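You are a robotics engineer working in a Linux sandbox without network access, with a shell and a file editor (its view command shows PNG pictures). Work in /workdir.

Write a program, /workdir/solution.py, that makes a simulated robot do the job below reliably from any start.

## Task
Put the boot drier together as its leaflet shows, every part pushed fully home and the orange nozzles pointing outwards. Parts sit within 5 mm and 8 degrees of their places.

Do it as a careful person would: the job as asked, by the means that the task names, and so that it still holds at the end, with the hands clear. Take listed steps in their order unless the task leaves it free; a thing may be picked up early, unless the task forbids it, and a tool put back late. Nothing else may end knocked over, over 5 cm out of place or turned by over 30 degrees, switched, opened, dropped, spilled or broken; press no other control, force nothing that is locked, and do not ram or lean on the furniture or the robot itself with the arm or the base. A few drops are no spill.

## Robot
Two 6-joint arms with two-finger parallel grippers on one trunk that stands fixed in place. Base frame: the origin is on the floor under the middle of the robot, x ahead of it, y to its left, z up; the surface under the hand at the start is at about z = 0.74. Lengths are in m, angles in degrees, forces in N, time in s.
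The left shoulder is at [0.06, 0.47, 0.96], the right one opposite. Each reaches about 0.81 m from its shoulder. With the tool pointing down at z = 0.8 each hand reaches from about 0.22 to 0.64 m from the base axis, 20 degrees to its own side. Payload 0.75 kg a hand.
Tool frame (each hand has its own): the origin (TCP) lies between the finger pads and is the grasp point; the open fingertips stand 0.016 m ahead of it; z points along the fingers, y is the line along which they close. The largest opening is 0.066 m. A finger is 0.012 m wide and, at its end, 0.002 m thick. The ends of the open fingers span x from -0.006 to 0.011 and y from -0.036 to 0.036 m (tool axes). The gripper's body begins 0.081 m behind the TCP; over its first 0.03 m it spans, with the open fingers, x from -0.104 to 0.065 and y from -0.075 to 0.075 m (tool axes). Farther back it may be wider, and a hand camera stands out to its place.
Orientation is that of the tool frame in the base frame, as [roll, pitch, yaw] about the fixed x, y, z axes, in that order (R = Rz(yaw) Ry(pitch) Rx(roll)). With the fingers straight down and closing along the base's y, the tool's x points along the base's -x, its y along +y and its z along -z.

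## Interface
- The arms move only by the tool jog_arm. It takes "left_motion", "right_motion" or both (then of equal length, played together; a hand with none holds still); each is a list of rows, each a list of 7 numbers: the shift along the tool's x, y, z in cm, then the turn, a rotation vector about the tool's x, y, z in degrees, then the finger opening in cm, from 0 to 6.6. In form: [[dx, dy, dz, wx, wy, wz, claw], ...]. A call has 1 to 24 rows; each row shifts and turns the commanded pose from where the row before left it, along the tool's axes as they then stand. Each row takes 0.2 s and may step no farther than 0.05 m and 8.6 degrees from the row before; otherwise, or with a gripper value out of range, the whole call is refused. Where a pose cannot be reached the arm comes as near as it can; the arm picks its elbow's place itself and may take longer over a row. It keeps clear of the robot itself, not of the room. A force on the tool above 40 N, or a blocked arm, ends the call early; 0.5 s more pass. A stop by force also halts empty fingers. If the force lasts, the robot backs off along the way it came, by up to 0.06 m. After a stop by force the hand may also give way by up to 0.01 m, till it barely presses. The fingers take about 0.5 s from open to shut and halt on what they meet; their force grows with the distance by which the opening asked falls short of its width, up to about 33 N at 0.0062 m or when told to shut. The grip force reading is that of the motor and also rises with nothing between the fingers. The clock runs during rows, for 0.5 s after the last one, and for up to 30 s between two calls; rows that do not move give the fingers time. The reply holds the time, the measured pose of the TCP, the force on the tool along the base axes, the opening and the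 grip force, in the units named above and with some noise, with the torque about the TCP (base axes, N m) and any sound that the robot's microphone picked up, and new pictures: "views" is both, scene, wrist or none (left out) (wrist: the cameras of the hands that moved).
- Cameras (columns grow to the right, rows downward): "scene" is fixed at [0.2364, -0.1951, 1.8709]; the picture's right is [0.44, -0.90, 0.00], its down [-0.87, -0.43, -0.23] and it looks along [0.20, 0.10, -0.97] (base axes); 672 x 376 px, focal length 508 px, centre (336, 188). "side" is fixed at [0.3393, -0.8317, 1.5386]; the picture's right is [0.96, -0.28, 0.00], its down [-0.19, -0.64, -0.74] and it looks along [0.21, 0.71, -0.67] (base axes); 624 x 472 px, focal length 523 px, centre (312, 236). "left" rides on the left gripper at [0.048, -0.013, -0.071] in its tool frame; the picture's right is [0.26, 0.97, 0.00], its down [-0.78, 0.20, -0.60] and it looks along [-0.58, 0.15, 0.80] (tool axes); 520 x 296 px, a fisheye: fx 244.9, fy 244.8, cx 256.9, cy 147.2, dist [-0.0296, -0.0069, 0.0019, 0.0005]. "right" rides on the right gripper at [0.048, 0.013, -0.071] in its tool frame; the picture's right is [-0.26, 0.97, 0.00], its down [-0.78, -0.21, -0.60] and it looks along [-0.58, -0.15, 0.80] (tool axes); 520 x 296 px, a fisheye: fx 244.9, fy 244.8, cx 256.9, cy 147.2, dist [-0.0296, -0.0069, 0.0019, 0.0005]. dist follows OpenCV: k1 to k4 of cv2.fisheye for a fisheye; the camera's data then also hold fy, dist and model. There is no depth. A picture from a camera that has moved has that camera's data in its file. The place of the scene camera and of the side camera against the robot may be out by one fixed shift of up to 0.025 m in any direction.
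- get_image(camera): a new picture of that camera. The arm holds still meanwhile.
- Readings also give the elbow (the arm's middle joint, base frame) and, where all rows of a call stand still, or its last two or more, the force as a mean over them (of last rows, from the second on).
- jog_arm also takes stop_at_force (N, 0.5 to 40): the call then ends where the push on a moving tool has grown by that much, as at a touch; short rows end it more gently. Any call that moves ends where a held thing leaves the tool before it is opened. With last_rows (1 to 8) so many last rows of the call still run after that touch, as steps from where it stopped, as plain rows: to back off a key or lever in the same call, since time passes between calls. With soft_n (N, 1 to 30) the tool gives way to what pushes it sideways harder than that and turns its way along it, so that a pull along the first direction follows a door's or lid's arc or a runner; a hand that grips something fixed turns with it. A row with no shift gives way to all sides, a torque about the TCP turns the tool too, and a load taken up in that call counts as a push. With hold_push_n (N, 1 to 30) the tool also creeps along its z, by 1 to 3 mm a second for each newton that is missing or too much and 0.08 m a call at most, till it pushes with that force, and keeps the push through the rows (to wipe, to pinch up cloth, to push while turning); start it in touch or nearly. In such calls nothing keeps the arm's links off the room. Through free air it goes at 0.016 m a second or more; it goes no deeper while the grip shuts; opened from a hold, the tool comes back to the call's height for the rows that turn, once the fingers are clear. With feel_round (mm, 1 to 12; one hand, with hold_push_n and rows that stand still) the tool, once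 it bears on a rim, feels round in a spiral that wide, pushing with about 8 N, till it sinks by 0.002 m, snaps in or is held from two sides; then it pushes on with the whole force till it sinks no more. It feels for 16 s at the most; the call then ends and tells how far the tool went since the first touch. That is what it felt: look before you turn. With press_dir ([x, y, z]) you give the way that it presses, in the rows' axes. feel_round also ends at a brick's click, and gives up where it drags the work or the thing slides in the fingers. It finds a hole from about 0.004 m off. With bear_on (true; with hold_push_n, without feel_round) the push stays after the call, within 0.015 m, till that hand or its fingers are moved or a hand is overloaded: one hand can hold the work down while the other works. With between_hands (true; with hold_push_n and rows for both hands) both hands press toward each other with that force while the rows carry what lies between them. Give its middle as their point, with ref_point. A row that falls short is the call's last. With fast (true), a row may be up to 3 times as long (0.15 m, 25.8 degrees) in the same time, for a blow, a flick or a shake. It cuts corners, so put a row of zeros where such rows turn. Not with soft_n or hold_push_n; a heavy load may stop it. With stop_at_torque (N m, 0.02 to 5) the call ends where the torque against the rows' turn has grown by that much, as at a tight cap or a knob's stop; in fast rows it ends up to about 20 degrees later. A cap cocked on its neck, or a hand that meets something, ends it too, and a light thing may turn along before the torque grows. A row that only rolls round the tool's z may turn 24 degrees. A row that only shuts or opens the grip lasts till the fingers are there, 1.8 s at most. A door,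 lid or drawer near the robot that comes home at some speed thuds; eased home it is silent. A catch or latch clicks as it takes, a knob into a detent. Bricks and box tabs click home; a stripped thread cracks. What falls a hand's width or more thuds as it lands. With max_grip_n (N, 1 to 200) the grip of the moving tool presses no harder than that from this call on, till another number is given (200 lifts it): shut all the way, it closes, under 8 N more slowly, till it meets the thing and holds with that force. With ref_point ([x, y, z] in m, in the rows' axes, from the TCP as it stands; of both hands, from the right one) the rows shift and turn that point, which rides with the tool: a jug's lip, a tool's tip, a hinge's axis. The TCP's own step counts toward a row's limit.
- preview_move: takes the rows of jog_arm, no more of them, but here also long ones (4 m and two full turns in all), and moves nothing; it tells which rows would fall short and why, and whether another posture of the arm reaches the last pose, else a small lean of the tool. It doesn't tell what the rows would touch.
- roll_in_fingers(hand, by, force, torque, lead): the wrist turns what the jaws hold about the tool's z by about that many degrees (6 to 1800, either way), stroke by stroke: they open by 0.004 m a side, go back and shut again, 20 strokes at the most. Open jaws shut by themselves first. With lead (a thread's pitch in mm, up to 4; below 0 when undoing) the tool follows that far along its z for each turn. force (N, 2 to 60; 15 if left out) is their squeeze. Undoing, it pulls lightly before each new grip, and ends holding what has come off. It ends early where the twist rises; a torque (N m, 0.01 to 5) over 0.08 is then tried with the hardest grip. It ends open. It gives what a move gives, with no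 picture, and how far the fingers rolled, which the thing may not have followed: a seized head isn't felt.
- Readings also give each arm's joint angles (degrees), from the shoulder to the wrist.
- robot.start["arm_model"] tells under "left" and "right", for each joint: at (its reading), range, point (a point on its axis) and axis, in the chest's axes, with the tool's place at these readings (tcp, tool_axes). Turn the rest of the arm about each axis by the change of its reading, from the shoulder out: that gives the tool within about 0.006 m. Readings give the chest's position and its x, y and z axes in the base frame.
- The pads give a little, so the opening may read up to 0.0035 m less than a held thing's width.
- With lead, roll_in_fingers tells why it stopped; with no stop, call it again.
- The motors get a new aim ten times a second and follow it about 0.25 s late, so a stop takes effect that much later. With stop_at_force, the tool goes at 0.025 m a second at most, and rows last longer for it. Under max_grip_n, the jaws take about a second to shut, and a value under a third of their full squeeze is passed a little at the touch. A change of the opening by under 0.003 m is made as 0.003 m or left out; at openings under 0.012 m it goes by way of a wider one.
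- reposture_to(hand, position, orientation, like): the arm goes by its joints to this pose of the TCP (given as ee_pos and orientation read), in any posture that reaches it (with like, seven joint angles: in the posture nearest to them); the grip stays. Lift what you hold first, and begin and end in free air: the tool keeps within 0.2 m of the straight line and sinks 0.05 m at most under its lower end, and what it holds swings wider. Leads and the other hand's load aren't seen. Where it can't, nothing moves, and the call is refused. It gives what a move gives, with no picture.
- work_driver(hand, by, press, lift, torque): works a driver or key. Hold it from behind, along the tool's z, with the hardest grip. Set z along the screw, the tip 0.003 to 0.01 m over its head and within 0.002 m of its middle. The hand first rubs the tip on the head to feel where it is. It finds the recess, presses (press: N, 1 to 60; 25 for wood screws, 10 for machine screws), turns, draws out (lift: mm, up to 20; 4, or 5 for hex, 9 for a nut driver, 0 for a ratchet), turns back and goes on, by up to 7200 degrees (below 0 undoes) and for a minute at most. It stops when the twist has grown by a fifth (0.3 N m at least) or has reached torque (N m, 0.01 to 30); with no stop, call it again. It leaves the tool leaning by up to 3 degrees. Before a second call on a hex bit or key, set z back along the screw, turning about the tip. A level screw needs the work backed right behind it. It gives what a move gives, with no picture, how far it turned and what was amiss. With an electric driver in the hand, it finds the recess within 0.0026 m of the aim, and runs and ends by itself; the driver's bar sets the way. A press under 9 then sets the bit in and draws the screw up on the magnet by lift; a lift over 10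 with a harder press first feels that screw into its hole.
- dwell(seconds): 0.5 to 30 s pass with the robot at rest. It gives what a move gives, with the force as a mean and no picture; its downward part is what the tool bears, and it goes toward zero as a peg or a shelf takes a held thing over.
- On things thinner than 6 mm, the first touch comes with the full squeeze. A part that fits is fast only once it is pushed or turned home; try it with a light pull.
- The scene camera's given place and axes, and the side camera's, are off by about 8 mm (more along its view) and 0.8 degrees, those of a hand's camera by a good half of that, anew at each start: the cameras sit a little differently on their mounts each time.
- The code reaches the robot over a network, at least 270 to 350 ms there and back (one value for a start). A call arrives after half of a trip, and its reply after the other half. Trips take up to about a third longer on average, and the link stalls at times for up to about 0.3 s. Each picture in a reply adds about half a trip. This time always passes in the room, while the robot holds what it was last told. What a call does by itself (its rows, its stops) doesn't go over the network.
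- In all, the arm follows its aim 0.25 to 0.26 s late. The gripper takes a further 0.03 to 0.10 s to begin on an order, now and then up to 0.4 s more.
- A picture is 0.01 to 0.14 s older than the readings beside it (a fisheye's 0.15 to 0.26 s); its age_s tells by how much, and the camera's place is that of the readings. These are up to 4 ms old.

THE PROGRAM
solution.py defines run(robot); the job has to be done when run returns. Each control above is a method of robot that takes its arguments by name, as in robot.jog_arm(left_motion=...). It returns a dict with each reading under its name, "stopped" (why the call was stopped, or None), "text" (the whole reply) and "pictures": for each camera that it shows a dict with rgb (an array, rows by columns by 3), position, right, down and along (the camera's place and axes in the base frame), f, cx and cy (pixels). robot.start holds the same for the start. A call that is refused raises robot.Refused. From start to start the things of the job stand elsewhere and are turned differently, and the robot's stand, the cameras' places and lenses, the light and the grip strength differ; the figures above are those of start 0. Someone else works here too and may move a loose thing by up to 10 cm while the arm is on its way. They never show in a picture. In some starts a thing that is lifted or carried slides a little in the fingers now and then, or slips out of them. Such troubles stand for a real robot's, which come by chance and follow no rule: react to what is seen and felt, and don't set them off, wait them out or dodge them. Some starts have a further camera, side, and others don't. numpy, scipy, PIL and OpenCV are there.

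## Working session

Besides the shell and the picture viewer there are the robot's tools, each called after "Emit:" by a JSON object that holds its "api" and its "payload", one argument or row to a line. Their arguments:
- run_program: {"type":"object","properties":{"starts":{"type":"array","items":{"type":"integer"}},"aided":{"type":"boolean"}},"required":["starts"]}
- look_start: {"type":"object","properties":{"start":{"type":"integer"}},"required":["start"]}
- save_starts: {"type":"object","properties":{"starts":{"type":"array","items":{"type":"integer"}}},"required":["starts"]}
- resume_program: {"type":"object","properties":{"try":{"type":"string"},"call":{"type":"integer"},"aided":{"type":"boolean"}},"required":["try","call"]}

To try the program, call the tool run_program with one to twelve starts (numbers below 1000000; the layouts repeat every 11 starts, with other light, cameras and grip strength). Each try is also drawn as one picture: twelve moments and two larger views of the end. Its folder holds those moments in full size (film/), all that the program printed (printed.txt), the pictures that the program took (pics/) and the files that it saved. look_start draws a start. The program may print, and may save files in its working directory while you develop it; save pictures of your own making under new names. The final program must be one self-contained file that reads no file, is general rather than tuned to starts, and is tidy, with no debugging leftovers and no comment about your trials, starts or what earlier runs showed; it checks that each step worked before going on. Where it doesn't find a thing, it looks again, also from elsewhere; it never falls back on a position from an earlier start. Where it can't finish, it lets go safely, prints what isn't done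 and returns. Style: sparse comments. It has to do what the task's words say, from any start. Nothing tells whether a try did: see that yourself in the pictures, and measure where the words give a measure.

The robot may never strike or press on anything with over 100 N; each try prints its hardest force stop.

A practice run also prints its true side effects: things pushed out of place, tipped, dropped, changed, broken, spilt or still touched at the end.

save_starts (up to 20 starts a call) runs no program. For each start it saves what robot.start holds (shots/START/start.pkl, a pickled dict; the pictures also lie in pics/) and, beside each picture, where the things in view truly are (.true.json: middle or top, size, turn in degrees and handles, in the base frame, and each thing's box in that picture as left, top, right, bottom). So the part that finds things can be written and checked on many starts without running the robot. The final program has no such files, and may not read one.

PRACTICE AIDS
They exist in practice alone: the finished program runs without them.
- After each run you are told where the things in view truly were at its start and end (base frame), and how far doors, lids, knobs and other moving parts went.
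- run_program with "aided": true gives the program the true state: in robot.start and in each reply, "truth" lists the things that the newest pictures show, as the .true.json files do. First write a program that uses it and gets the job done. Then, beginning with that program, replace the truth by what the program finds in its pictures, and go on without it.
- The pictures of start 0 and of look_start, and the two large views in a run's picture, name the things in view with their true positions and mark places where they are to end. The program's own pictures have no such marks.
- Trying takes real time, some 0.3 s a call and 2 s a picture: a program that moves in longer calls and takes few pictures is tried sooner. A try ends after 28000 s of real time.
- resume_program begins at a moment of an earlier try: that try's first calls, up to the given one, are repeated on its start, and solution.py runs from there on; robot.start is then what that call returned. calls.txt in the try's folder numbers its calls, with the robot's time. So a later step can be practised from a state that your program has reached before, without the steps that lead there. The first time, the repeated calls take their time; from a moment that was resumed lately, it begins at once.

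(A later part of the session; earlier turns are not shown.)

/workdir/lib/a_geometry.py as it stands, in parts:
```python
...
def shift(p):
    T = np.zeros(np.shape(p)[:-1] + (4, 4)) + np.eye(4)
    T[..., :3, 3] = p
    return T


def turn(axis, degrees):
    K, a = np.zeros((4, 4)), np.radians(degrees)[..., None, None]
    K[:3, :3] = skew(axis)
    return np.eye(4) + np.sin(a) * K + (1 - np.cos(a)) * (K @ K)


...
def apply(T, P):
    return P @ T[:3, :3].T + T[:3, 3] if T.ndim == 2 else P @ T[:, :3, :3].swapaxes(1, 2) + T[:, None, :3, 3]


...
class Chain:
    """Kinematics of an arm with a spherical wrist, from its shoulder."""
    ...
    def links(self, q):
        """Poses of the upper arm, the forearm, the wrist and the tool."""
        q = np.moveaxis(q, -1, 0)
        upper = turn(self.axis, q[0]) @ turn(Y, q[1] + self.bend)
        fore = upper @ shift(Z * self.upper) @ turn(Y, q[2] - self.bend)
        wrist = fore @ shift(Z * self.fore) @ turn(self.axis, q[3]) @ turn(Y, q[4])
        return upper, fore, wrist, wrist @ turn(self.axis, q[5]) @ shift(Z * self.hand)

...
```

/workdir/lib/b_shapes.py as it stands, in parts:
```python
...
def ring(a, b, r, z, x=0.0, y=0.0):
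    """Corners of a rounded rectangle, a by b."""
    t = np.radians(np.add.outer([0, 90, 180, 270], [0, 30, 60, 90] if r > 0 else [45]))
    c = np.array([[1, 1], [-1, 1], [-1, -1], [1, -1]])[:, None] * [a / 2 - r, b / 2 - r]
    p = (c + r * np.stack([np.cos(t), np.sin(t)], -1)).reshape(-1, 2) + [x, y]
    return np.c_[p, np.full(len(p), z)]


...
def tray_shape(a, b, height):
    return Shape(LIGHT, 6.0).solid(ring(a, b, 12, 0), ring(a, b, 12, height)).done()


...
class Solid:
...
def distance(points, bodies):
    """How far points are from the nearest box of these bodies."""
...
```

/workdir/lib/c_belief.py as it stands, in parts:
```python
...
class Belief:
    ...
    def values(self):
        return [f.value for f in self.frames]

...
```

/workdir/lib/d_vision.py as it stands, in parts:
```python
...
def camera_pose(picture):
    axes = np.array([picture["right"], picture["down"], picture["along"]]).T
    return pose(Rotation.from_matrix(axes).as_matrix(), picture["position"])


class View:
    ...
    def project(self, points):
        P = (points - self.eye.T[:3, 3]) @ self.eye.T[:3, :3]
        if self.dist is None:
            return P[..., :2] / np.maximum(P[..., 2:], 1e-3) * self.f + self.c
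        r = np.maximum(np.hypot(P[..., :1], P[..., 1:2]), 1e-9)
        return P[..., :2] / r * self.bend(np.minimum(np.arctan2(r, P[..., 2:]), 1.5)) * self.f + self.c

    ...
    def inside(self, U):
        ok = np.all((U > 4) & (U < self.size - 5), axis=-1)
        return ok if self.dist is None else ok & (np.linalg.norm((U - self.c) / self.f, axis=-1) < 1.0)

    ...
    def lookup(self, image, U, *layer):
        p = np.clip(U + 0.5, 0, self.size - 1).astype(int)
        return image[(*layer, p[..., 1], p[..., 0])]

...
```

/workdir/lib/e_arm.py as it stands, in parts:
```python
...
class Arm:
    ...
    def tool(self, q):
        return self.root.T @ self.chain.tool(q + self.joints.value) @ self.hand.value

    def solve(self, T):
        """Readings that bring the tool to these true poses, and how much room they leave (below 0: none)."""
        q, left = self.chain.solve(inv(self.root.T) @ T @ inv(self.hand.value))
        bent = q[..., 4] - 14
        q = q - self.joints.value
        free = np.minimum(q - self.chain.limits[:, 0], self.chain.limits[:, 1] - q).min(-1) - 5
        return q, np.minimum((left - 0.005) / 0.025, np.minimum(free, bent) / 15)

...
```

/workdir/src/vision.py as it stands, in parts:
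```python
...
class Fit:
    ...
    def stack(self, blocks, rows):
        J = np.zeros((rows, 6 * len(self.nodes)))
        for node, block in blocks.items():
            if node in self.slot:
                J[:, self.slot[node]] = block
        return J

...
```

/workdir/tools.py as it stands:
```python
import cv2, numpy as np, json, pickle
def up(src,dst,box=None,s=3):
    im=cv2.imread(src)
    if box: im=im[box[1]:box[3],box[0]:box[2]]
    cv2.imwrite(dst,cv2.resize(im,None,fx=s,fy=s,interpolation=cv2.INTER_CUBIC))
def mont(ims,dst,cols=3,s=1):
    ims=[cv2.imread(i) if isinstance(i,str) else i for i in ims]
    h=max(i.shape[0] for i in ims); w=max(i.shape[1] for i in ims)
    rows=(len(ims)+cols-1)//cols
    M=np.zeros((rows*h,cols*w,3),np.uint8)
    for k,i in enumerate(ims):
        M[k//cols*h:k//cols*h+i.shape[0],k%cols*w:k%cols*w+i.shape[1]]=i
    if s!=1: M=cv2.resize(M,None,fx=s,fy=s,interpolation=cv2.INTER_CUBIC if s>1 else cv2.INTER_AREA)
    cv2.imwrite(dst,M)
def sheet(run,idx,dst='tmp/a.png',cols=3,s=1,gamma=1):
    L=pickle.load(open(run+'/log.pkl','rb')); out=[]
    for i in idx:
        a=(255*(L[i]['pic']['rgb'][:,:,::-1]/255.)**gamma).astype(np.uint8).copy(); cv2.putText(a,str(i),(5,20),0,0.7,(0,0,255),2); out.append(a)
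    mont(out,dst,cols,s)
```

Emit:
{"api": "run_program", "payload": {
  "starts": [11,12,13,14,15,16,17,18,19,20,21],
  "aided": true
}}

```text
start 11: the program ran to its end; ended at 22 s after 15 calls; force stops 0; side effects: none; picture: runs/008_start11/film.png
truly, at the start (base frame, m): boot drier base middle [0.587, 0.042, 0.777], turned -83.0 degrees; long pipe middle [0.582, 0.335, 0.823], turned -89.0 degrees; short pipe middle [0.492, 0.334, 0.788], turned -89.0 degrees; boot nozzle middle [0.526, -0.228, 0.783], turned -84.0 degrees; glove paddle middle [0.442, -0.241, 0.788], turned -84.0 degrees; long pipe middle [0.583, 0.245, 0.823], turned -89.0 degrees; short pipe middle [0.493, 0.244, 0.788], turned -89.0 degrees; boot nozzle middle [0.537, -0.333, 0.783], turned -84.0 degrees; glove paddle middle [0.467, -0.325, 0.788], turned -45.0 degrees; charcoal filter middle [0.631, -0.273, 0.774], turned -84.0 degrees; yellow t-shirt middle [0.583, -0.551, 0.772], its own corners (two of the hem, then the upper outer ends) [[0.504, -0.555, 0.741], [0.576, -0.547, 0.741], [0.632, -0.649, 0.741], [0.528, -0.474, 0.741]], the middle of its top edge [0.667, -0.573, 0.745], 21% lying open; pipe tray middle [0.538, 0.289, 0.746], turned -89.0 degrees
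truly, at the end (base frame, m): boot drier base middle [0.587, 0.042, 0.777], turned -83.0 degrees; long pipe middle [0.582, 0.335, 0.823], turned -89.0 degrees; short pipe middle [0.492, 0.334, 0.788], turned -89.0 degrees; boot nozzle middle [0.526, -0.228, 0.783], turned -84.0 degrees; glove paddle middle [0.442, -0.241, 0.788], turned -84.0 degrees; long pipe middle [0.583, 0.245, 0.823], turned -89.0 degrees; short pipe middle [0.493, 0.244, 0.788], turned -89.0 degrees; boot nozzle middle [0.537, -0.333, 0.783], turned -84.0 degrees; glove paddle middle [0.467, -0.325, 0.788], turned -45.0 degrees; charcoal filter middle [0.631, -0.273, 0.774], turned -84.0 degrees; nozzle tray middle [0.542, -0.283, 0.748], turned -84.0 degrees; yellow t-shirt middle [0.583, -0.551, 0.772], its own corners (two of the hem, then the upper outer ends) [[0.504, -0.555, 0.741], [0.576, -0.547, 0.741], [0.632, -0.649, 0.741], [0.528, -0.474, 0.741]], the middle of its top edge [0.667, -0.573, 0.745], 21% lying open; teal towel middle [0.555, 0.592, 0.761], its own corners [[0.572, 0.6, 0.743], [0.666, 0.631, 0.754], [0.521, 0.617, 0.777], [0.407, 0.65, 0.743]], 24% lying open; boot drier leaflet middle [0.828, -0.392, 0.873], turned -92.0 degrees; pipe tray middle [0.538, 0.289, 0.746], turned -89.0 degrees

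start 12: the program ran to its end; ended at 21 s after 15 calls; force stops 0; side effects: none; picture: runs/008_start12/film.png
truly, at the start (base frame, m): boot drier base middle [0.588, 0.067, 0.777], turned -95.0 degrees; long pipe middle [0.595, 0.379, 0.823], turned -84.0 degrees; short pipe middle [0.506, 0.369, 0.788], turned -84.0 degrees; boot nozzle middle [0.521, -0.146, 0.783], turned -90.0 degrees; glove paddle middle [0.436, -0.149, 0.788], turned -90.0 degrees; long pipe middle [0.605, 0.289, 0.823], turned -84.0 degrees; short pipe middle [0.515, 0.28, 0.788], turned -84.0 degrees; boot nozzle middle [0.619, -0.272, 0.783], turned 22.0 degrees; glove paddle middle [0.467, -0.367, 0.784], turned 113.0 degrees; charcoal filter middle [0.621, -0.202, 0.774], turned -90.0 degrees; nozzle tray middle [0.531, -0.202, 0.748], turned -90.0 degrees; pipe tray middle [0.555, 0.329, 0.746], turned -84.0 degrees
truly, at the end (base frame, m): boot drier base middle [0.588, 0.067, 0.777], turned -95.0 degrees; long pipe middle [0.595, 0.379, 0.823], turned -84.0 degrees; short pipe middle [0.506, 0.369, 0.788], turned -84.0 degrees; boot nozzle middle [0.521, -0.146, 0.783], turned -90.0 degrees; glove paddle middle [0.436, -0.149, 0.788], turned -90.0 degrees; long pipe middle [0.605, 0.289, 0.823], turned -84.0 degrees; short pipe middle [0.515, 0.28, 0.788], turned -84.0 degrees; boot nozzle middle [0.619, -0.272, 0.783], turned 22.0 degrees; glove paddle middle [0.467, -0.367, 0.784], turned 113.0 degrees; charcoal filter middle [0.621, -0.202, 0.774], turned -90.0 degrees; yellow t-shirt middle [0.583, -0.501, 0.772], its own corners (two of the hem, then the upper outer ends) [[0.504, -0.505, 0.741], [0.576, -0.497, 0.741], [0.632, -0.599,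 0.741], [0.528, -0.424, 0.741]], the middle of its top edge [0.667, -0.523, 0.745], 21% lying open; nozzle tray middle [0.531, -0.202, 0.748], turned -90.0 degrees; pipe tray middle [0.555, 0.329, 0.746], turned -84.0 degrees; teal towel middle [0.555, 0.642, 0.761], its own corners [[0.572, 0.65, 0.743], [0.666, 0.681, 0.754], [0.521, 0.667, 0.777], [0.407, 0.7, 0.743]], 24% lying open; boot drier leaflet middle [0.818, -0.239, 0.873], turned -88.0 degrees

start 13: the program ran to its end; ended at 21 s after 15 calls; force stops 0; side effects: none; picture: runs/008_start13/film.png
truly, at the start (base frame, m): boot drier base middle [0.594, 0.043, 0.777], turned -98.0 degrees; long pipe middle [0.603, 0.343, 0.823], turned -100.0 degrees; short pipe middle [0.515, 0.359, 0.788], turned -100.0 degrees; boot nozzle middle [0.535, -0.205, 0.783], turned -98.0 degrees; glove paddle middle [0.45, -0.198, 0.788], turned -98.0 degrees; long pipe middle [0.587, 0.254, 0.823], turned -100.0 degrees; short pipe middle [0.499, 0.27, 0.788], turned -100.0 degrees; boot nozzle middle [0.542, -0.341, 0.783], turned -33.0 degrees; glove paddle middle [0.649, -0.341, 0.788], turned 89.0 degrees; charcoal filter middle [0.626, -0.274, 0.774], turned -98.0 degrees; pipe tray middle [0.551, 0.307, 0.746], turned -100.0 degrees
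truly, at the end (base frame, m): boot drier base middle [0.594, 0.043, 0.777], turned -98.0 degrees; long pipe middle [0.603, 0.343, 0.823], turned -100.0 degrees; short pipe middle [0.515, 0.359, 0.788], turned -100.0 degrees; boot nozzle middle [0.535, -0.205, 0.783], turned -98.0 degrees; glove paddle middle [0.45, -0.198, 0.788], turned -98.0 degrees; long pipe middle [0.587, 0.254, 0.823], turned -100.0 degrees; short pipe middle [0.499, 0.27, 0.788], turned -100.0 degrees; boot nozzle middle [0.542, -0.341, 0.783], turned -33.0 degrees; glove paddle middle [0.649, -0.341, 0.788], turned 89.0 degrees; charcoal filter middle [0.626, -0.274, 0.774], turned -98.0 degrees; nozzle tray middle [0.537, -0.262, 0.748], turned -98.0 degrees; yellow t-shirt middle [0.583, -0.551, 0.772], its own corners (two of the hem, then the upper outer ends) [[0.504, -0.555, 0.741], [0.576, -0.547, 0.741], [0.632, -0.649, 0.741], [0.528, -0.474, 0.741]], the middle of its top edge [0.667, -0.573, 0.745], 21% lying open; teal towel middle [0.555, 0.592, 0.761], its own corners [[0.572, 0.6, 0.743], [0.666, 0.631, 0.754], [0.521, 0.617, 0.777], [0.407, 0.65, 0.743]], 24% lying open; pipe tray middle [0.551, 0.307, 0.746], turned -100.0 degrees; boot drier leaflet middle [0.842, -0.366, 0.873], turned -90.0 degrees

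start 14: the program ran to its end; ended at 21 s after 15 calls; force stops 0; side effects: none; picture: runs/008_start14/film.png
truly, at the start (base frame, m): boot drier base middle [0.579, 0.128, 0.777], turned -90.0 degrees; long pipe middle [0.602, 0.412, 0.823], turned -93.0 degrees; short pipe middle [0.512, 0.416, 0.788], turned -93.0 degrees; boot nozzle middle [0.551, -0.1, 0.783], turned -92.0 degrees; glove paddle middle [0.465, -0.102, 0.788], turned -92.0 degrees; long pipe middle [0.597, 0.322, 0.823], turned -93.0 degrees; short pipe middle [0.507, 0.327, 0.788], turned -93.0 degrees; boot nozzle middle [0.68, -0.21, 0.783], turned -5.0 degrees; glove paddle middle [0.474, -0.306, 0.784], turned 126.0 degrees; charcoal filter middle [0.649, -0.159, 0.774], turned -92.0 degrees; nozzle tray middle [0.559, -0.156, 0.748], turned -92.0 degrees; pipe tray middle [0.555, 0.369, 0.746], turned -93.0 degrees
truly, at the end (base frame, m): boot drier base middle [0.579, 0.128, 0.777], turned -90.0 degrees; long pipe middle [0.602, 0.412, 0.823], turned -93.0 degrees; short pipe middle [0.512, 0.416, 0.788], turned -93.0 degrees; boot nozzle middle [0.551, -0.1, 0.783], turned -92.0 degrees; glove paddle middle [0.465, -0.102, 0.788], turned -92.0 degrees; long pipe middle [0.597, 0.322, 0.823], turned -93.0 degrees; short pipe middle [0.507, 0.327, 0.788], turned -93.0 degrees; boot nozzle middle [0.68, -0.21, 0.783], turned -5.0 degrees; glove paddle middle [0.474, -0.306, 0.784], turned 126.0 degrees; charcoal filter middle [0.649, -0.159, 0.774], turned -92.0 degrees; yellow t-shirt middle [0.583, -0.451, 0.772], its own corners (two of the hem, then the upper outer ends) [[0.504, -0.455, 0.741], [0.576, -0.447, 0.741], [0.632, -0.549, 0.741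], [0.528, -0.374, 0.741]], the middle of its top edge [0.667, -0.473, 0.745], 21% lying open; pipe tray middle [0.555, 0.369, 0.746], turned -93.0 degrees; nozzle tray middle [0.559, -0.156, 0.748], turned -92.0 degrees; boot drier leaflet middle [0.84, -0.225, 0.873], turned -90.0 degrees; teal towel middle [0.555, 0.692, 0.761], its own corners [[0.572, 0.7, 0.743], [0.666, 0.731, 0.754], [0.521, 0.717, 0.777], [0.407, 0.75, 0.743]], 24% lying open

start 15: the program ran to its end; ended at 22 s after 15 calls; force stops 0; side effects: none; picture: runs/008_start15/film.png
truly, at the start (base frame, m): boot drier base middle [0.598, 0.129, 0.777], turned -88.0 degrees; long pipe middle [0.602, 0.423, 0.823], turned -99.0 degrees; short pipe middle [0.513, 0.437, 0.788], turned -99.0 degrees; boot nozzle middle [0.524, -0.111, 0.783], turned -91.0 degrees; glove paddle middle [0.439, -0.113, 0.788], turned -91.0 degrees; long pipe middle [0.588, 0.334, 0.823], turned -99.0 degrees; short pipe middle [0.499, 0.348, 0.788], turned -99.0 degrees; boot nozzle middle [0.631, -0.241, 0.783], turned 75.0 degrees; glove paddle middle [0.539, -0.236, 0.788], turned -117.0 degrees; charcoal filter middle [0.623, -0.169, 0.774], turned -91.0 degrees; yellow t-shirt middle [0.583, -0.451, 0.772], its own corners (two of the hem, then the upper outer ends) [[0.504, -0.455, 0.741], [0.576, -0.447, 0.741], [0.632, -0.549, 0.741], [0.528, -0.374, 0.741]], the middle of its top edge [0.667, -0.473, 0.745], 21% lying open; teal towel middle [0.555, 0.692, 0.761], its own corners [[0.572, 0.7, 0.743], [0.666, 0.731, 0.754], [0.521, 0.717, 0.777], [0.407, 0.75, 0.743]], 24% lying open
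truly, at the end (base frame, m): boot drier base middle [0.598, 0.129, 0.777], turned -88.0 degrees; long pipe middle [0.602, 0.423, 0.823], turned -99.0 degrees; short pipe middle [0.513, 0.437, 0.788], turned -99.0 degrees; boot nozzle middle [0.524, -0.111, 0.783], turned -91.0 degrees; glove paddle middle [0.439, -0.113, 0.788], turned -91.0 degrees; long pipe middle [0.588, 0.334, 0.823], turned -99.0 degrees; short pipe middle [0.499, 0.348, 0.788], turned -99.0 degrees; boot nozzle middle [0.631, -0.241, 0.783], turned 75.0 degrees; glove paddle middle [0.539, -0.236, 0.788], turned -117.0 degrees; charcoal filter middle [0.623, -0.169, 0.774], turned -91.0 degrees; yellow t-shirt middle [0.583, -0.451, 0.772], its own corners (two of the hem, then the upper outer ends) [[0.504, -0.455, 0.741], [0.576, -0.447, 0.741], [0.632, -0.549, 0.741], [0.528, -0.374, 0.741]], the middle of its top edge [0.667, -0.473, 0.745], 21% lying open; pipe tray middle [0.55, 0.386, 0.746], turned -99.0 degrees; nozzle tray middle [0.533, -0.167, 0.748], turned -91.0 degrees; teal towel middle [0.555, 0.692, 0.761], its own corners [[0.572, 0.7, 0.743], [0.666, 0.731, 0.754], [0.521, 0.717, 0.777], [0.407, 0.75, 0.743]], 24% lying open; boot drier leaflet middle [0.842, -0.209, 0.873], turned -89.0 degrees

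start 16: the program ran to its end; ended at 22 s after 15 calls; force stops 0; side effects: none; picture: runs/008_start16/film.png
truly, at the start (base frame, m): boot drier base middle [0.58, -0.015, 0.777], turned -95.0 degrees; long pipe middle [0.603, 0.32, 0.823], turned -94.0 degrees; short pipe middle [0.513, 0.327, 0.788], turned -94.0 degrees; boot nozzle middle [0.556, -0.253, 0.783], turned -89.0 degrees; glove paddle middle [0.471, -0.259, 0.788], turned -89.0 degrees; long pipe middle [0.596, 0.23, 0.823], turned -94.0 degrees; short pipe middle [0.506, 0.237, 0.788], turned -94.0 degrees; boot nozzle middle [0.516, -0.465, 0.779], turned 53.0 degrees; glove paddle middle [0.474, -0.363, 0.788], turned -89.0 degrees; charcoal filter middle [0.658, -0.307, 0.774], turned -89.0 degrees; teal towel middle [0.555, 0.542, 0.761], its own corners [[0.572, 0.55, 0.743], [0.666, 0.581, 0.754], [0.521, 0.567, 0.777], [0.407, 0.6, 0.743]], 24% lying open; nozzle tray middle [0.568, -0.309, 0.748], turned -89.0 degrees
truly, at the end (base frame, m): boot drier base middle [0.58, -0.015, 0.777], turned -95.0 degrees; long pipe middle [0.603, 0.32, 0.823], turned -94.0 degrees; short pipe middle [0.513, 0.327, 0.788], turned -94.0 degrees; boot nozzle middle [0.556, -0.253, 0.783], turned -89.0 degrees; glove paddle middle [0.471, -0.259, 0.788], turned -89.0 degrees; long pipe middle [0.596, 0.23, 0.823], turned -94.0 degrees; short pipe middle [0.506, 0.237, 0.788], turned -94.0 degrees; boot nozzle middle [0.516, -0.465, 0.779], turned 53.0 degrees; glove paddle middle [0.474, -0.363, 0.788], turned -89.0 degrees; charcoal filter middle [0.658, -0.307, 0.774], turned -89.0 degrees; nozzle tray middle [0.568, -0.309, 0.748], turned -89.0 degrees; teal towel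 middle [0.555, 0.542, 0.761], its own corners [[0.572, 0.55, 0.743], [0.666, 0.581, 0.754], [0.521, 0.567, 0.777], [0.407, 0.6, 0.743]], 24% lying open; yellow t-shirt middle [0.583, -0.601, 0.772], its own corners (two of the hem, then the upper outer ends) [[0.504, -0.605, 0.741], [0.576, -0.597, 0.741], [0.632, -0.699, 0.741], [0.528, -0.524, 0.741]], the middle of its top edge [0.667, -0.623, 0.745], 21% lying open; boot drier leaflet middle [0.834, -0.408, 0.873], turned -89.0 degrees; pipe tray middle [0.554, 0.278, 0.746], turned -94.0 degrees

start 17: the program ran to its end; ended at 21 s after 15 calls; force stops 0; side effects: none; picture: runs/008_start17/film.png
truly, at the start (base frame, m): boot drier base middle [0.584, 0.104, 0.777], turned -84.0 degrees; long pipe middle [0.602, 0.396, 0.823], turned -97.0 degrees; short pipe middle [0.512, 0.407, 0.788], turned -97.0 degrees; boot nozzle middle [0.555, -0.104, 0.783], turned -90.0 degrees; glove paddle middle [0.47, -0.108, 0.788], turned -90.0 degrees; long pipe middle [0.591, 0.307, 0.823], turned -97.0 degrees; short pipe middle [0.501, 0.318, 0.788], turned -97.0 degrees; boot nozzle middle [0.47, -0.207, 0.783], turned -147.0 degrees; glove paddle middle [0.473, -0.319, 0.784], turned 97.0 degrees; charcoal filter middle [0.655, -0.16, 0.774], turned -90.0 degrees; nozzle tray middle [0.565, -0.16, 0.748], turned -90.0 degrees; pipe tray middle [0.552, 0.357, 0.746], turned -97.0 degrees
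truly, at the end (base frame, m): boot drier base middle [0.584, 0.104, 0.777], turned -84.0 degrees; long pipe middle [0.602, 0.396, 0.823], turned -97.0 degrees; short pipe middle [0.512, 0.407, 0.788], turned -97.0 degrees; boot nozzle middle [0.555, -0.104, 0.783], turned -90.0 degrees; glove paddle middle [0.47, -0.108, 0.788], turned -90.0 degrees; long pipe middle [0.591, 0.307, 0.823], turned -97.0 degrees; short pipe middle [0.501, 0.318, 0.788], turned -97.0 degrees; boot nozzle middle [0.47, -0.207, 0.783], turned -147.0 degrees; glove paddle middle [0.473, -0.319, 0.784], turned 97.0 degrees; charcoal filter middle [0.655, -0.16, 0.774], turned -90.0 degrees; yellow t-shirt middle [0.583, -0.451, 0.772], its own corners (two of the hem, then the upper outer ends) [[0.504, -0.455, 0.741], [0.576, -0.447, 0.741], [0.632, -0.549, 0.741], [0.528, -0.374, 0.741]], the middle of its top edge [0.667, -0.473, 0.745], 21% lying open; pipe tray middle [0.552, 0.357, 0.746], turned -97.0 degrees; nozzle tray middle [0.565, -0.16, 0.748], turned -90.0 degrees; teal towel middle [0.555, 0.692, 0.761], its own corners [[0.572, 0.7, 0.743], [0.666, 0.731, 0.754], [0.521, 0.717, 0.777], [0.407, 0.75, 0.743]], 24% lying open; boot drier leaflet middle [0.833, -0.21, 0.873], turned -93.0 degrees

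start 18: the program ran to its end; ended at 22 s after 15 calls; force stops 0; side effects: none; picture: runs/008_start18/film.png
truly, at the start (base frame, m): boot drier base middle [0.582, 0.045, 0.777], turned -88.0 degrees; long pipe middle [0.595, 0.373, 0.823], turned -98.0 degrees; short pipe middle [0.506, 0.386, 0.788], turned -98.0 degrees; boot nozzle middle [0.529, -0.219, 0.783], turned -86.0 degrees; glove paddle middle [0.445, -0.228, 0.788], turned -86.0 degrees; long pipe middle [0.583, 0.284, 0.823], turned -98.0 degrees; short pipe middle [0.494, 0.297, 0.788], turned -98.0 degrees; boot nozzle middle [0.542, -0.309, 0.783], turned 86.0 degrees; glove paddle middle [0.61, -0.33, 0.788], turned -92.0 degrees; charcoal filter middle [0.632, -0.268, 0.774], turned -86.0 degrees; nozzle tray middle [0.543, -0.274, 0.748], turned -86.0 degrees
truly, at the end (base frame, m): boot drier base middle [0.582, 0.045, 0.777], turned -88.0 degrees; long pipe middle [0.595, 0.373, 0.823], turned -98.0 degrees; short pipe middle [0.506, 0.386, 0.788], turned -98.0 degrees; boot nozzle middle [0.529, -0.219, 0.783], turned -86.0 degrees; glove paddle middle [0.445, -0.228, 0.788], turned -86.0 degrees; long pipe middle [0.583, 0.284, 0.823], turned -98.0 degrees; short pipe middle [0.494, 0.297, 0.788], turned -98.0 degrees; boot nozzle middle [0.542, -0.309, 0.783], turned 86.0 degrees; glove paddle middle [0.61, -0.33, 0.788], turned -92.0 degrees; charcoal filter middle [0.632, -0.268, 0.774], turned -86.0 degrees; nozzle tray middle [0.543, -0.274, 0.748], turned -86.0 degrees; yellow t-shirt middle [0.583, -0.551, 0.772], its own corners (two of the hem, then the upper outer ends) [[0.504, -0.555, 0.741], [0.576, -0.547, 0.741], [0.632, -0.649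, 0.741], [0.528, -0.474, 0.741]], the middle of its top edge [0.667, -0.573, 0.745], 21% lying open; teal towel middle [0.555, 0.592, 0.761], its own corners [[0.572, 0.6, 0.743], [0.666, 0.631, 0.754], [0.521, 0.617, 0.777], [0.407, 0.65, 0.743]], 24% lying open; pipe tray middle [0.544, 0.335, 0.746], turned -98.0 degrees; boot drier leaflet middle [0.818, -0.366, 0.873], turned -87.0 degrees

start 19: the program ran to its end; ended at 21 s after 15 calls; force stops 0; side effects: none; picture: runs/008_start19/film.png
truly, at the start (base frame, m): boot drier base middle [0.582, -0.062, 0.777], turned -84.0 degrees; long pipe middle [0.595, 0.264, 0.823], turned -94.0 degrees; short pipe middle [0.505, 0.271, 0.788], turned -94.0 degrees; boot nozzle middle [0.555, -0.304, 0.783], turned -90.0 degrees; glove paddle middle [0.47, -0.308, 0.788], turned -90.0 degrees; long pipe middle [0.588, 0.174, 0.823], turned -94.0 degrees; short pipe middle [0.498, 0.181, 0.788], turned -94.0 degrees; boot nozzle middle [0.534, -0.407, 0.783], turned 73.0 degrees; glove paddle middle [0.574, -0.52, 0.784], turned -129.0 degrees; charcoal filter middle [0.655, -0.36, 0.774], turned -90.0 degrees; pipe tray middle [0.547, 0.223, 0.746], turned -94.0 degrees; nozzle tray middle [0.565, -0.36, 0.748], turned -90.0 degrees
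truly, at the end (base frame, m): boot drier base middle [0.582, -0.062, 0.777], turned -84.0 degrees; long pipe middle [0.595, 0.264, 0.823], turned -94.0 degrees; short pipe middle [0.505, 0.271, 0.788], turned -94.0 degrees; boot nozzle middle [0.555, -0.304, 0.783], turned -90.0 degrees; glove paddle middle [0.47, -0.308, 0.788], turned -90.0 degrees; long pipe middle [0.588, 0.174, 0.823], turned -94.0 degrees; short pipe middle [0.498, 0.181, 0.788], turned -94.0 degrees; boot nozzle middle [0.534, -0.407, 0.783], turned 73.0 degrees; glove paddle middle [0.574, -0.52, 0.784], turned -129.0 degrees; charcoal filter middle [0.655, -0.36, 0.774], turned -90.0 degrees; nozzle tray middle [0.565, -0.36, 0.748], turned -90.0 degrees; teal towel middle [0.555, 0.492, 0.761], its own corners [[0.572, 0.5, 0.743], [0.666, 0.531, 0.754], [0.521, 0.517, 0.777], [0.407, 0.55, 0.743]], 24% lying open; boot drier leaflet middle [0.841, -0.408, 0.873], turned -90.0 degrees; yellow t-shirt middle [0.583, -0.651, 0.772], its own corners (two of the hem, then the upper outer ends) [[0.504, -0.655, 0.741], [0.576, -0.647, 0.741], [0.632, -0.749, 0.741], [0.528, -0.574, 0.741]], the middle of its top edge [0.667, -0.673, 0.745], 21% lying open; pipe tray middle [0.547, 0.223, 0.746], turned -94.0 degrees

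start 20: the program ran to its end; ended at 22 s after 15 calls; force stops 0; side effects: none; picture: runs/008_start20/film.png
truly, at the start (base frame, m): boot drier base middle [0.599, 0.036, 0.777], turned -76.0 degrees; long pipe middle [0.585, 0.362, 0.823], turned -90.0 degrees; short pipe middle [0.495, 0.361, 0.788], turned -90.0 degrees; boot nozzle middle [0.552, -0.209, 0.783], turned -87.0 degrees; glove paddle middle [0.468, -0.218, 0.788], turned -87.0 degrees; long pipe middle [0.585, 0.272, 0.823], turned -90.0 degrees; short pipe middle [0.495, 0.271, 0.788], turned -90.0 degrees; boot nozzle middle [0.524, -0.402, 0.764], turned -172.0 degrees; glove paddle middle [0.663, -0.321, 0.788], turned 89.0 degrees; charcoal filter middle [0.655, -0.26, 0.774], turned -87.0 degrees; pipe tray middle [0.54, 0.317, 0.746], turned -90.0 degrees; yellow t-shirt middle [0.583, -0.551, 0.772], its own corners (two of the hem, then the upper outer ends) [[0.504, -0.555, 0.741], [0.576, -0.547, 0.741], [0.632, -0.649, 0.741], [0.528, -0.474, 0.741]], the middle of its top edge [0.667, -0.573, 0.745], 21% lying open
truly, at the end (base frame, m): boot drier base middle [0.599, 0.036, 0.777], turned -76.0 degrees; long pipe middle [0.585, 0.362, 0.823], turned -90.0 degrees; short pipe middle [0.495, 0.361, 0.788], turned -90.0 degrees; boot nozzle middle [0.552, -0.209, 0.783], turned -87.0 degrees; glove paddle middle [0.468, -0.218, 0.788], turned -87.0 degrees; long pipe middle [0.585, 0.272, 0.823], turned -90.0 degrees; short pipe middle [0.495, 0.271, 0.788], turned -90.0 degrees; boot nozzle middle [0.524, -0.402, 0.764], turned -172.0 degrees; glove paddle middle [0.663, -0.321, 0.788], turned 89.0 degrees; charcoal filter middle [0.655, -0.26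, 0.774], turned -87.0 degrees; nozzle tray middle [0.565, -0.265, 0.748], turned -87.0 degrees; yellow t-shirt middle [0.583, -0.551, 0.772], its own corners (two of the hem, then the upper outer ends) [[0.504, -0.555, 0.741], [0.576, -0.547, 0.741], [0.632, -0.649, 0.741], [0.528, -0.474, 0.741]], the middle of its top edge [0.667, -0.573, 0.745], 21% lying open; teal towel middle [0.555, 0.592, 0.761], its own corners [[0.572, 0.6, 0.743], [0.666, 0.631, 0.754], [0.521, 0.617, 0.777], [0.407, 0.65, 0.743]], 24% lying open; pipe tray middle [0.54, 0.317, 0.746], turned -90.0 degrees; boot drier leaflet middle [0.839, -0.298, 0.873], turned -88.0 degrees

start 21: the program ran to its end; ended at 21 s after 15 calls; force stops 0; side effects: none; picture: runs/008_start21/film.png
truly, at the start (base frame, m): boot drier base middle [0.601, 0.133, 0.777], turned -94.0 degrees; long pipe middle [0.605, 0.479, 0.823], turned -99.0 degrees; short pipe middle [0.516, 0.493, 0.788], turned -99.0 degrees; boot nozzle middle [0.555, -0.104, 0.783], turned -90.0 degrees; glove paddle middle [0.47, -0.108, 0.788], turned -90.0 degrees; long pipe middle [0.591, 0.39, 0.823], turned -99.0 degrees; short pipe middle [0.502, 0.404, 0.788], turned -99.0 degrees; boot nozzle middle [0.537, -0.222, 0.783], turned -63.0 degrees; glove paddle middle [0.483, -0.328, 0.784], turned 51.0 degrees; charcoal filter middle [0.655, -0.16, 0.774], turned -90.0 degrees; yellow t-shirt middle [0.583, -0.451, 0.772], its own corners (two of the hem, then the upper outer ends) [[0.504, -0.455, 0.741], [0.576, -0.447, 0.741], [0.632, -0.549, 0.741], [0.528, -0.374, 0.741]], the middle of its top edge [0.667, -0.473, 0.745], 21% lying open; pipe tray middle [0.553, 0.442, 0.746], turned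 -99.0 degrees
truly, at the end (base frame, m): boot drier base middle [0.601, 0.133, 0.777], turned -94.0 degrees; long pipe middle [0.605, 0.479, 0.823], turned -99.0 degrees; short pipe middle [0.516, 0.493, 0.788], turned -99.0 degrees; boot nozzle middle [0.555, -0.104, 0.783], turned -90.0 degrees; glove paddle middle [0.47, -0.108, 0.788], turned -90.0 degrees; long pipe middle [0.591, 0.39, 0.823], turned -99.0 degrees; short pipe middle [0.502, 0.404, 0.788], turned -99.0 degrees; boot nozzle middle [0.537, -0.222, 0.783], turned -63.0 degrees; glove paddle middle [0.483, -0.328, 0.784], turned 51.0 degrees; charcoal filter middle [0.655, -0.16, 0.774], turned -90.0 degrees; yellow t-shirt middle [0.583, -0.451, 0.772], its own corners (two of the hem, then the upper outer ends) [[0.504, -0.455, 0.741], [0.576, -0.447, 0.741], [0.632, -0.549, 0.741], [0.528, -0.374, 0.741]], the middle of its top edge [0.667, -0.473, 0.745], 21% lying open; pipe tray middle [0.553, 0.442, 0.746], turned -99.0 degrees; nozzle tray middle [0.565, -0.16, 0.748], turned -90.0 degrees; boot drier leaflet middle [0.833, -0.25, 0.873], turned -91.0 degrees; teal towel middle [0.555, 0.692, 0.761], its own corners [[0.572, 0.7, 0.743], [0.666, 0.731, 0.754], [0.521, 0.717, 0.777], [0.407, 0.75, 0.743]], 24% lying open
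```

```bash
cd /workdir; ls -la --time-style=full-iso runs/008_*/log.pkl | awk '{print $7,$9}'
```

```text
21:22:39.579812303 runs/008_start11/log.pkl
21:23:03.439301381 runs/008_start12/log.pkl
21:22:38.285722632 runs/008_start13/log.pkl
21:23:03.776366431 runs/008_start14/log.pkl
21:23:24.801878028 runs/008_start15/log.pkl
21:22:39.750640043 runs/008_start16/log.pkl
21:23:03.653723559 runs/008_start17/log.pkl
21:22:39.305722669 runs/008_start18/log.pkl
21:23:26.497724394 runs/008_start19/log.pkl
21:23:27.011267736 runs/008_start20/log.pkl
21:23:03.807507069 runs/008_start21/log.pkl
```

```bash
cd /workdir && cat > tmp/t11.py <<'E'
import sys,pickle; sys.path[:0]=['/workdir/lib','/workdir']
from e_arm import *
from tools import mont
def ramp(v,a,b): return np.clip((v-a)/(b-a),0,1)
def likeness(view):
    G=np.stack(np.meshgrid(np.arange(0.25,0.7,0.01),np.arange(-0.6,0.6,0.01),0.74),-1).reshape(-1,3)
    U=view.project(G); C=view.lookup(view.rgb,U[view.inside(U)])
    lum=C.mean(1); C=C[lum>0.6*np.percentile(lum,70)]
    table=np.median(C,0); level=table.mean()
    r,g,b=np.moveaxis(view.rgb/(view.rgb.sum(2,keepdims=True)+20),-1,0); lum=view.rgb.mean(2)/level
    grey=ramp(np.maximum(np.maximum(r,g),b)-np.minimum(np.minimum(r,g),b),0.16,0.10)
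    return table,[ramp(lum,0.72,0.55)*grey, ramp(lum,1.2,1.4)*grey, ramp(r-g,0.07,0.12)*ramp(r-b,0.15,0.22), ramp(np.minimum(g,b+0.02)-r,0.09,0.14), ramp(g-np.maximum(r,b),0.04,0.08), ramp(np.minimum(r,g)-b,0.11,0.16)*ramp(r-g,0.12,0.09)]
cols=np.array([[0,0,255],[255,255,255],[255,128,0],[0,255,255],[0,255,0],[255,255,0]])
ims=[]
for k,i in ((11,0),(12,1),(13,2),(14,2),(14,5),(15,3),(16,6),(17,4),(18,5),(19,6),(20,1),(21,3)):
    L=pickle.load(open(f'runs/008_start{k}/log.pkl','rb'))['log'][i]
    v=View(L['pic'],Solid(camera_pose(L['pic']),None)); t,M=likeness(v); print(k,i,t)
    im=np.clip(sum(m[...,None]*c for m,c in zip(M,cols)),0,255).astype(np.uint8)
    ims+=[cv2.resize(a[:,:,::-1],(520,296)) for a in (L['pic']['rgb'],im)]
mont(ims,'tmp/a.png',4,0.9)
E
OMP_NUM_THREADS=1 python tmp/t11.py
```

```text
11 0 [143.02698 166.1301  178.63025]
12 1 [178.73271 174.07137 154.69148]
13 2 [ 95.31175 107.23246 107.70675]
14 2 [146.44696 156.41585 150.30826]
14 5 [106.41511 101.58012  85.27159]
15 3 [139.9021  151.42297 148.10213]
16 6 [132.38391 135.81552 123.62488]
17 4 [125.71702 137.03548 134.63507]
18 5 [160.00107 156.14108 143.27176]
19 6 [142.44984 140.66206 131.85974]
20 1 [144.51883 152.43938 144.22789]
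21 3 [143.0159  139.07645 123.53587]
```

View /workdir/tmp/a.png

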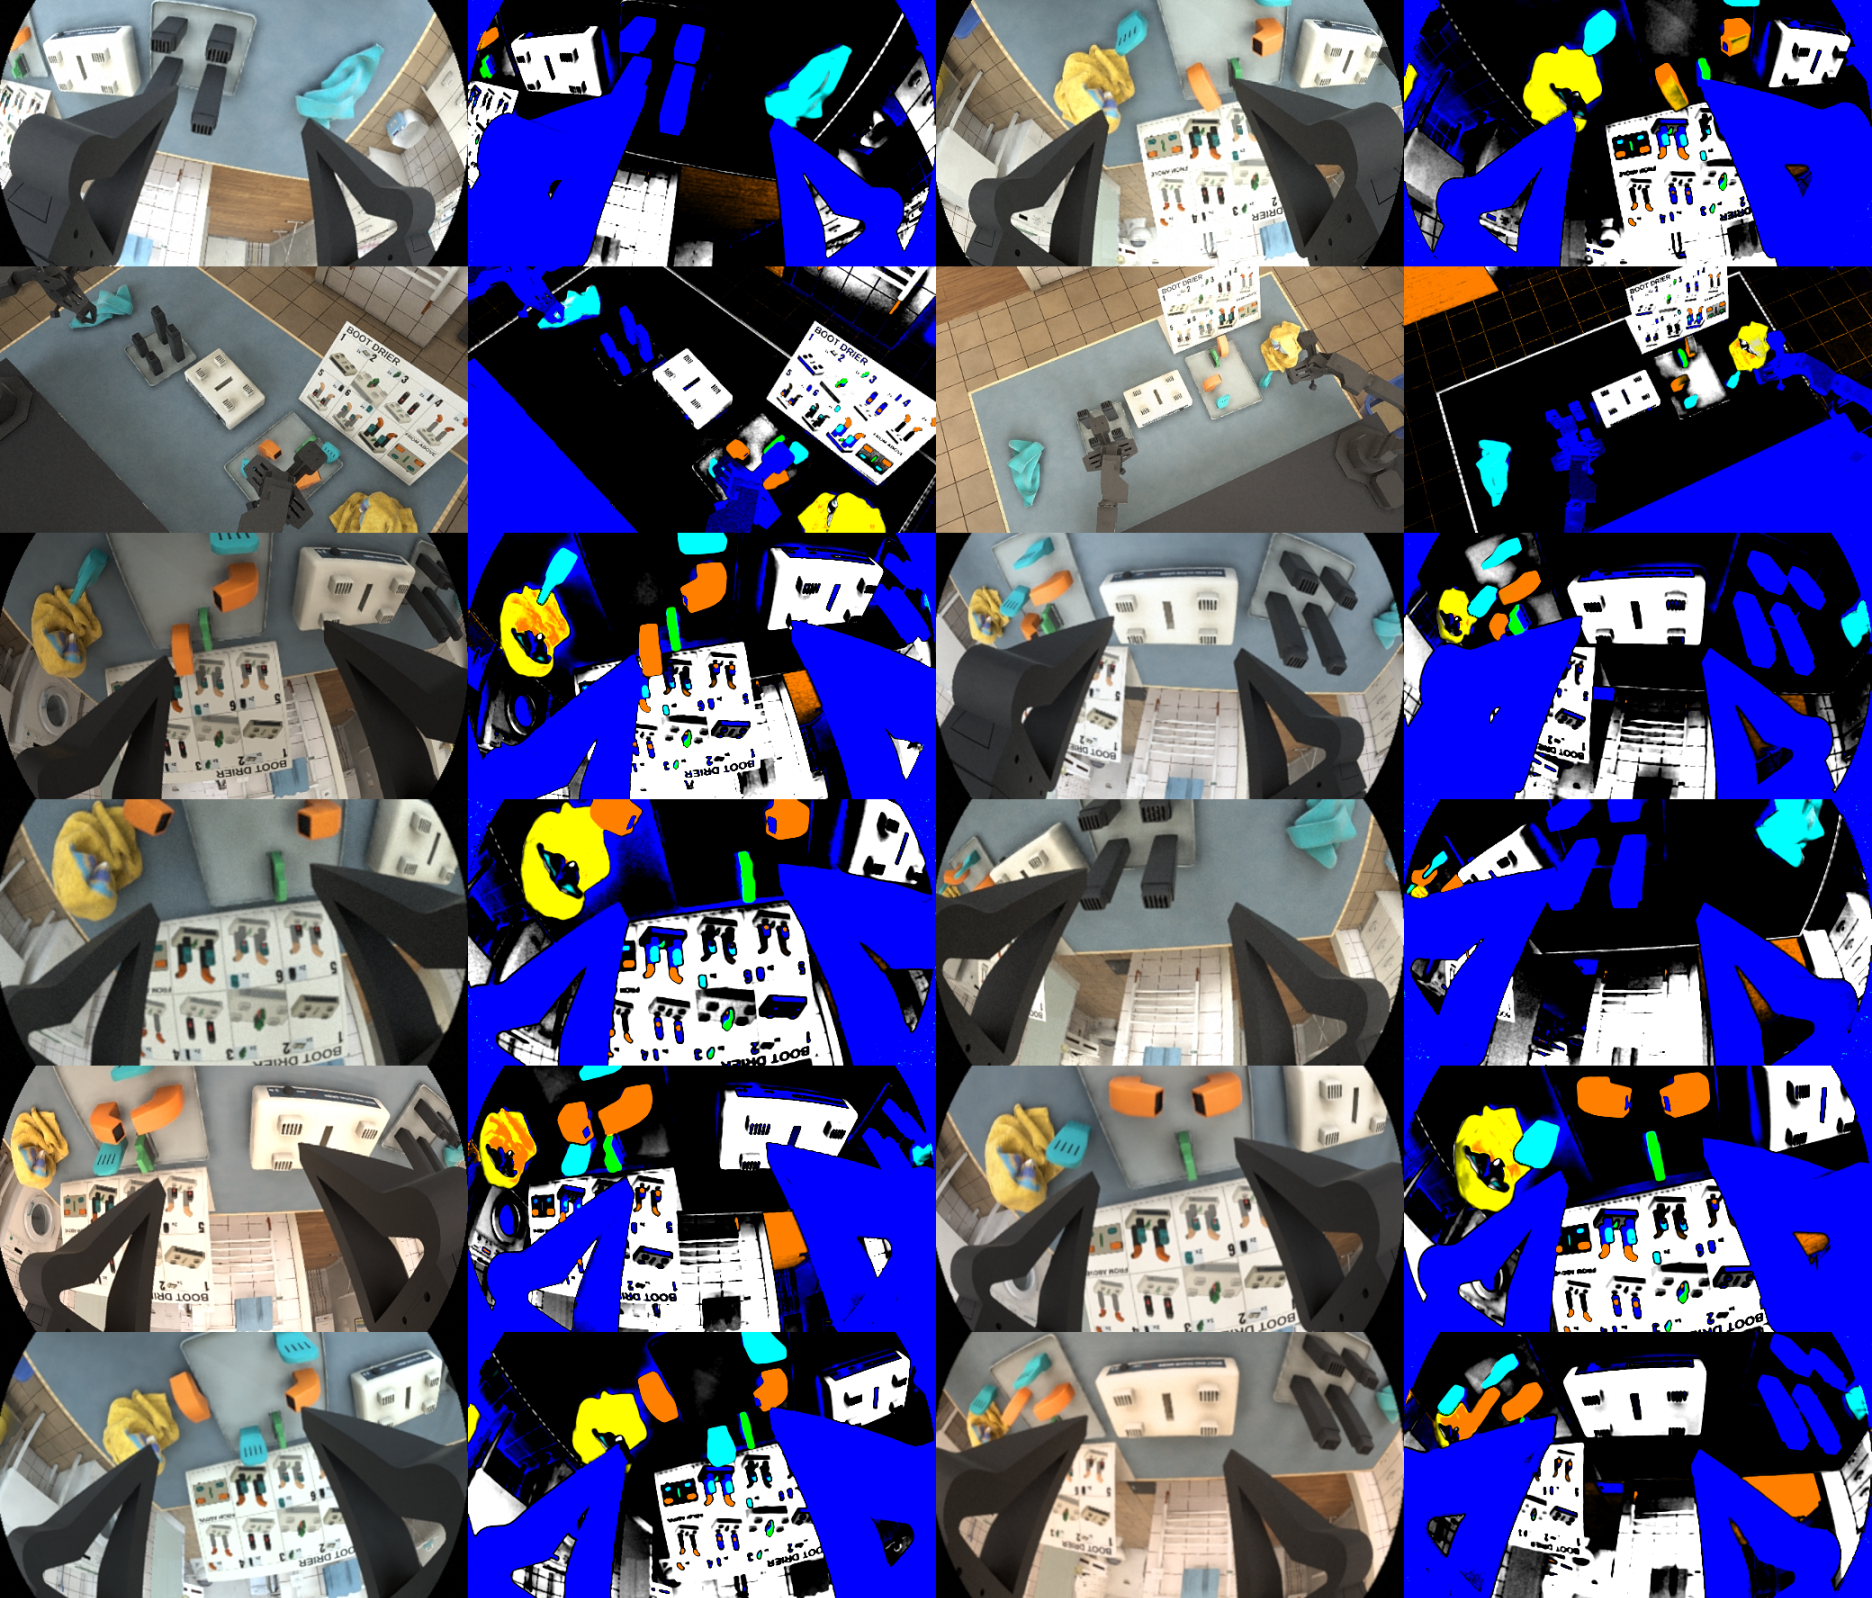

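```bash
cd /workdir && cat > tmp/t12.py <<'E'
import sys,pickle; sys.path[:0]=['/workdir/lib','/workdir']
from e_arm import *
np.set_printoptions(suppress=True,linewidth=200,precision=3)
OFF={'boot drier base':(0,0.004,0.0375),'boot nozzle':(-0.014,0,0.0385)}
def true_pose(t):
    T=shift(np.array(t['centre']))@turn(Z,t['yaw'])
    if t.get('tilt'): T=T@turn(Y,t['tilt'])
    o=OFF.get(t['name'],(0,0,t['size'][2]/2)); return T@shift(np.array([o[0],o[1],-o[2]]))
LAY={}
for k in range(11,22):
    D=pickle.load(open(f'runs/008_start{k}/log.pkl','rb')); th={}
    for l in D['log']:
        for t in l['truth']:
            if 'size' in t: th[t['name'],round(t['centre'][0],2),round(t['centre'][1],2)]=t
    LAY[k%11]=[(t['name'],true_pose(t),t['size']) for t in th.values()]
    get=lambda n:[(T,s) for m,T,s in LAY[k%11] if m==n]
    B=get('boot drier base')[0][0]; P=ring(240,150,8,0)/1000; P=np.vstack([P,*[np.linspace(P[i],P[(i+1)%16],20) for i in (3,7,11,15)]])+[0,0,0.005]
    tr=[Solid(get(n)[0][0],tray_shape(*(np.array(get(n)[0][1])*1000))) for n in ('pipe tray','nozzle tray')]
    g=np.array([[distance(apply(shift(-X*d)@B,P),[t]).min() for t in tr] for d in np.arange(0,0.29,0.02)])*1000
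    print(k%11,len(LAY[k%11]),g[0].round(),g.min(0).round(),g[-1].round(),'filter in tray',(inv(tr[1].T)@get('charcoal filter')[0][0])[:3,3],[s for m,T,s in LAY[k%11] if 'leaf' in m])
pickle.dump(LAY,open('tmp/lay.pkl','wb'))
print([t for l in D['log'] for t in l['truth'] if 'leaf' in t['name']][0])
E
OMP_NUM_THREADS=1 python tmp/t12.py
```

```text
0 13 [27. 82.] [23. 82.] [ 79. 114.] filter in tray [-0.001  0.09   0.004] [[0.42, 0.193, 0.265]]
1 13 [39. 28.] [33. 28.] [89. 32.] filter in tray [0.    0.09  0.004] [[0.42, 0.193, 0.265]]
2 13 [37. 75.] [37. 42.] [87. 57.] filter in tray [-0.001  0.09   0.004] [[0.42, 0.193, 0.265]]
3 13 [21. 47.] [21. 44.] [86. 63.] filter in tray [-0.     0.09   0.004] [[0.42, 0.193, 0.265]]
4 13 [27. 59.] [26. 57.] [77. 61.] filter in tray [0.    0.09  0.004] [[0.42, 0.193, 0.265]]
5 13 [74. 52.] [74. 52.] [115.  80.] filter in tray [-0.     0.09   0.004] [[0.42, 0.193, 0.265]]
6 13 [21. 23.] [21. 23.] [90. 48.] filter in tray [0.    0.09  0.004] [[0.42, 0.193, 0.265]]
7 13 [61. 78.] [60. 78.] [108.  98.] filter in tray [0.    0.089 0.004] [[0.42, 0.193, 0.265]]
8 13 [57. 57.] [57. 57.] [107.  79.] filter in tray [0.    0.09  0.004] [[0.42, 0.193, 0.265]]
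9 13 [53. 54.] [52. 54.] [96. 91.] filter in tray [-0.     0.09   0.004] [[0.42, 0.193, 0.265]]
10 13 [82. 53.] [82. 53.] [123.  63.] filter in tray [0.    0.09  0.004] [[0.42, 0.193, 0.265]]
{'name': 'boot drier leaflet', 'centre': [0.833, -0.25, 0.873], 'size': [0.42, 0.193, 0.265], 'yaw': -91.0, 'tilt': 0, 'foot_top_z': [0.74, 1.005]}
```

```bash
cd /workdir && cat > tmp/t13.py <<'E'
import sys,pickle,glob; sys.path[:0]=['/workdir/lib','/workdir']
from e_arm import *
np.set_printoptions(suppress=True,linewidth=200,precision=2)
R=[]
for f in sorted(glob.glob('runs/00[78]_*/log.pkl')):
    D=pickle.load(open(f,'rb'))
    for h,q0,aim,q,qt in D['moves']:
        c=Chain(D['start'],h)
        if c.solve(c.tool(aim))[1]<0.008: continue
        def U(q):
            u,f,w,T=c.links(q); return 9.81*(0.8*f[2,3]/2+0.8*(f[2,3]+w[2,3])/2+0.9*(w[2,3]+0.08*T[2,2]-0.01*T[2,0]))
        tau=np.array([(U(q+np.eye(6)[j]*1e-3)-U(q))/np.radians(1e-3) for j in range(6)])
        R.append(np.r_[aim-q,np.sign(q-q0)*(np.abs(q-q0)>1),tau,q-q0])
R=np.array(R); print(len(R))
for j in range(6):
    m=R[:,6+j]!=0; A=np.c_[np.ones(len(R)),R[:,6+j],R[:,12+j],R[:,6+j]*np.abs(R[:,12+j])][m]
    for cols in ([1],[0,1],[1,2],[0,1,2],[1,2,3]):
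        c=np.linalg.lstsq(A[:,cols],R[m,j],rcond=1e-3)[0]; print(j,cols,c,np.std(R[m,j]-A[:,cols]@c).round(2),end=' | ')
    print(R[:,12+j].min().round(1),R[:,12+j].max().round(1))
import matplotlib; matplotlib.use('Agg'); import matplotlib.pyplot as plt
fig,ax=plt.subplots(2,3,figsize=(15,8))
for j in range(6): ax.flat[j].scatter(R[:,18+j],R[:,j],c=R[:,12+j]); ax.flat[j].grid()
plt.savefig('tmp/a.png',dpi=80)
E
OMP_NUM_THREADS=1 python tmp/t13.py
```

```text
76
0 [1] [0.17] 0.19 | 0 [0, 1] [0.02 0.18] 0.19 | 0 [1, 2] [0.17 0.  ] 0.19 | 0 [0, 1, 2] [0.02 0.18 0.  ] 0.19 | 0 [1, 2, 3] [0.17 0.   0.  ] 0.19 | 0.0 0.0
1 [1] [0.88] 0.47 | 1 [0, 1] [-0.89  0.5 ] 0.33 | 1 [1, 2] [0.59 0.15] 0.26 | 1 [0, 1, 2] [0.37 0.63 0.21] 0.25 | 1 [1, 2, 3] [0.23 0.15 0.06] 0.25 | -8.1 -4.1
2 [1] [0.24] 0.45 | 2 [0, 1] [-0.59  0.47] 0.4 | 2 [1, 2] [0.46 0.15] 0.4 | 2 [0, 1, 2] [-1.18  0.47 -0.14] 0.4 | 2 [1, 2, 3] [ 2.16  0.15 -0.42] 0.4 | -4.1 -3.8
3 [1] [0.14] 0.15 | 3 [0, 1] [-0.03  0.14] 0.15 | 3 [1, 2] [0.09 0.72] 0.14 | 3 [0, 1, 2] [0.05 0.06 1.17] 0.14 | 3 [1, 2, 3] [0.07 0.55 0.38] 0.14 | -0.2 0.1
4 [1] [0.18] 0.27 | 4 [0, 1] [-0.06  0.15] 0.26 | 4 [1, 2] [0.15 0.27] 0.26 | 4 [0, 1, 2] [0.02 0.15 0.36] 0.26 | 4 [1, 2, 3] [0.02 0.22 0.58] 0.26 | -0.3 -0.1
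5 [1] [0.3] 0.25 | 5 [0, 1] [0.   0.31] 0.25 | 5 [1, 2] [ 0.3 -0. ] 0.25 | 5 [0, 1, 2] [0.   0.31 0.  ] 0.25 | 5 [1, 2, 3] [ 0.3 -0.   0. ] 0.25 | -0.0 0.0Traceback (most recent call last):
  File "/workdir/tmp/t13.py", line 20, in <module>
    import matplotlib; matplotlib.use('Agg'); import matplotlib.pyplot as plt
    ^^^^^^^^^^^^^^^^^
ModuleNotFoundError: No module named 'matplotlib'
```

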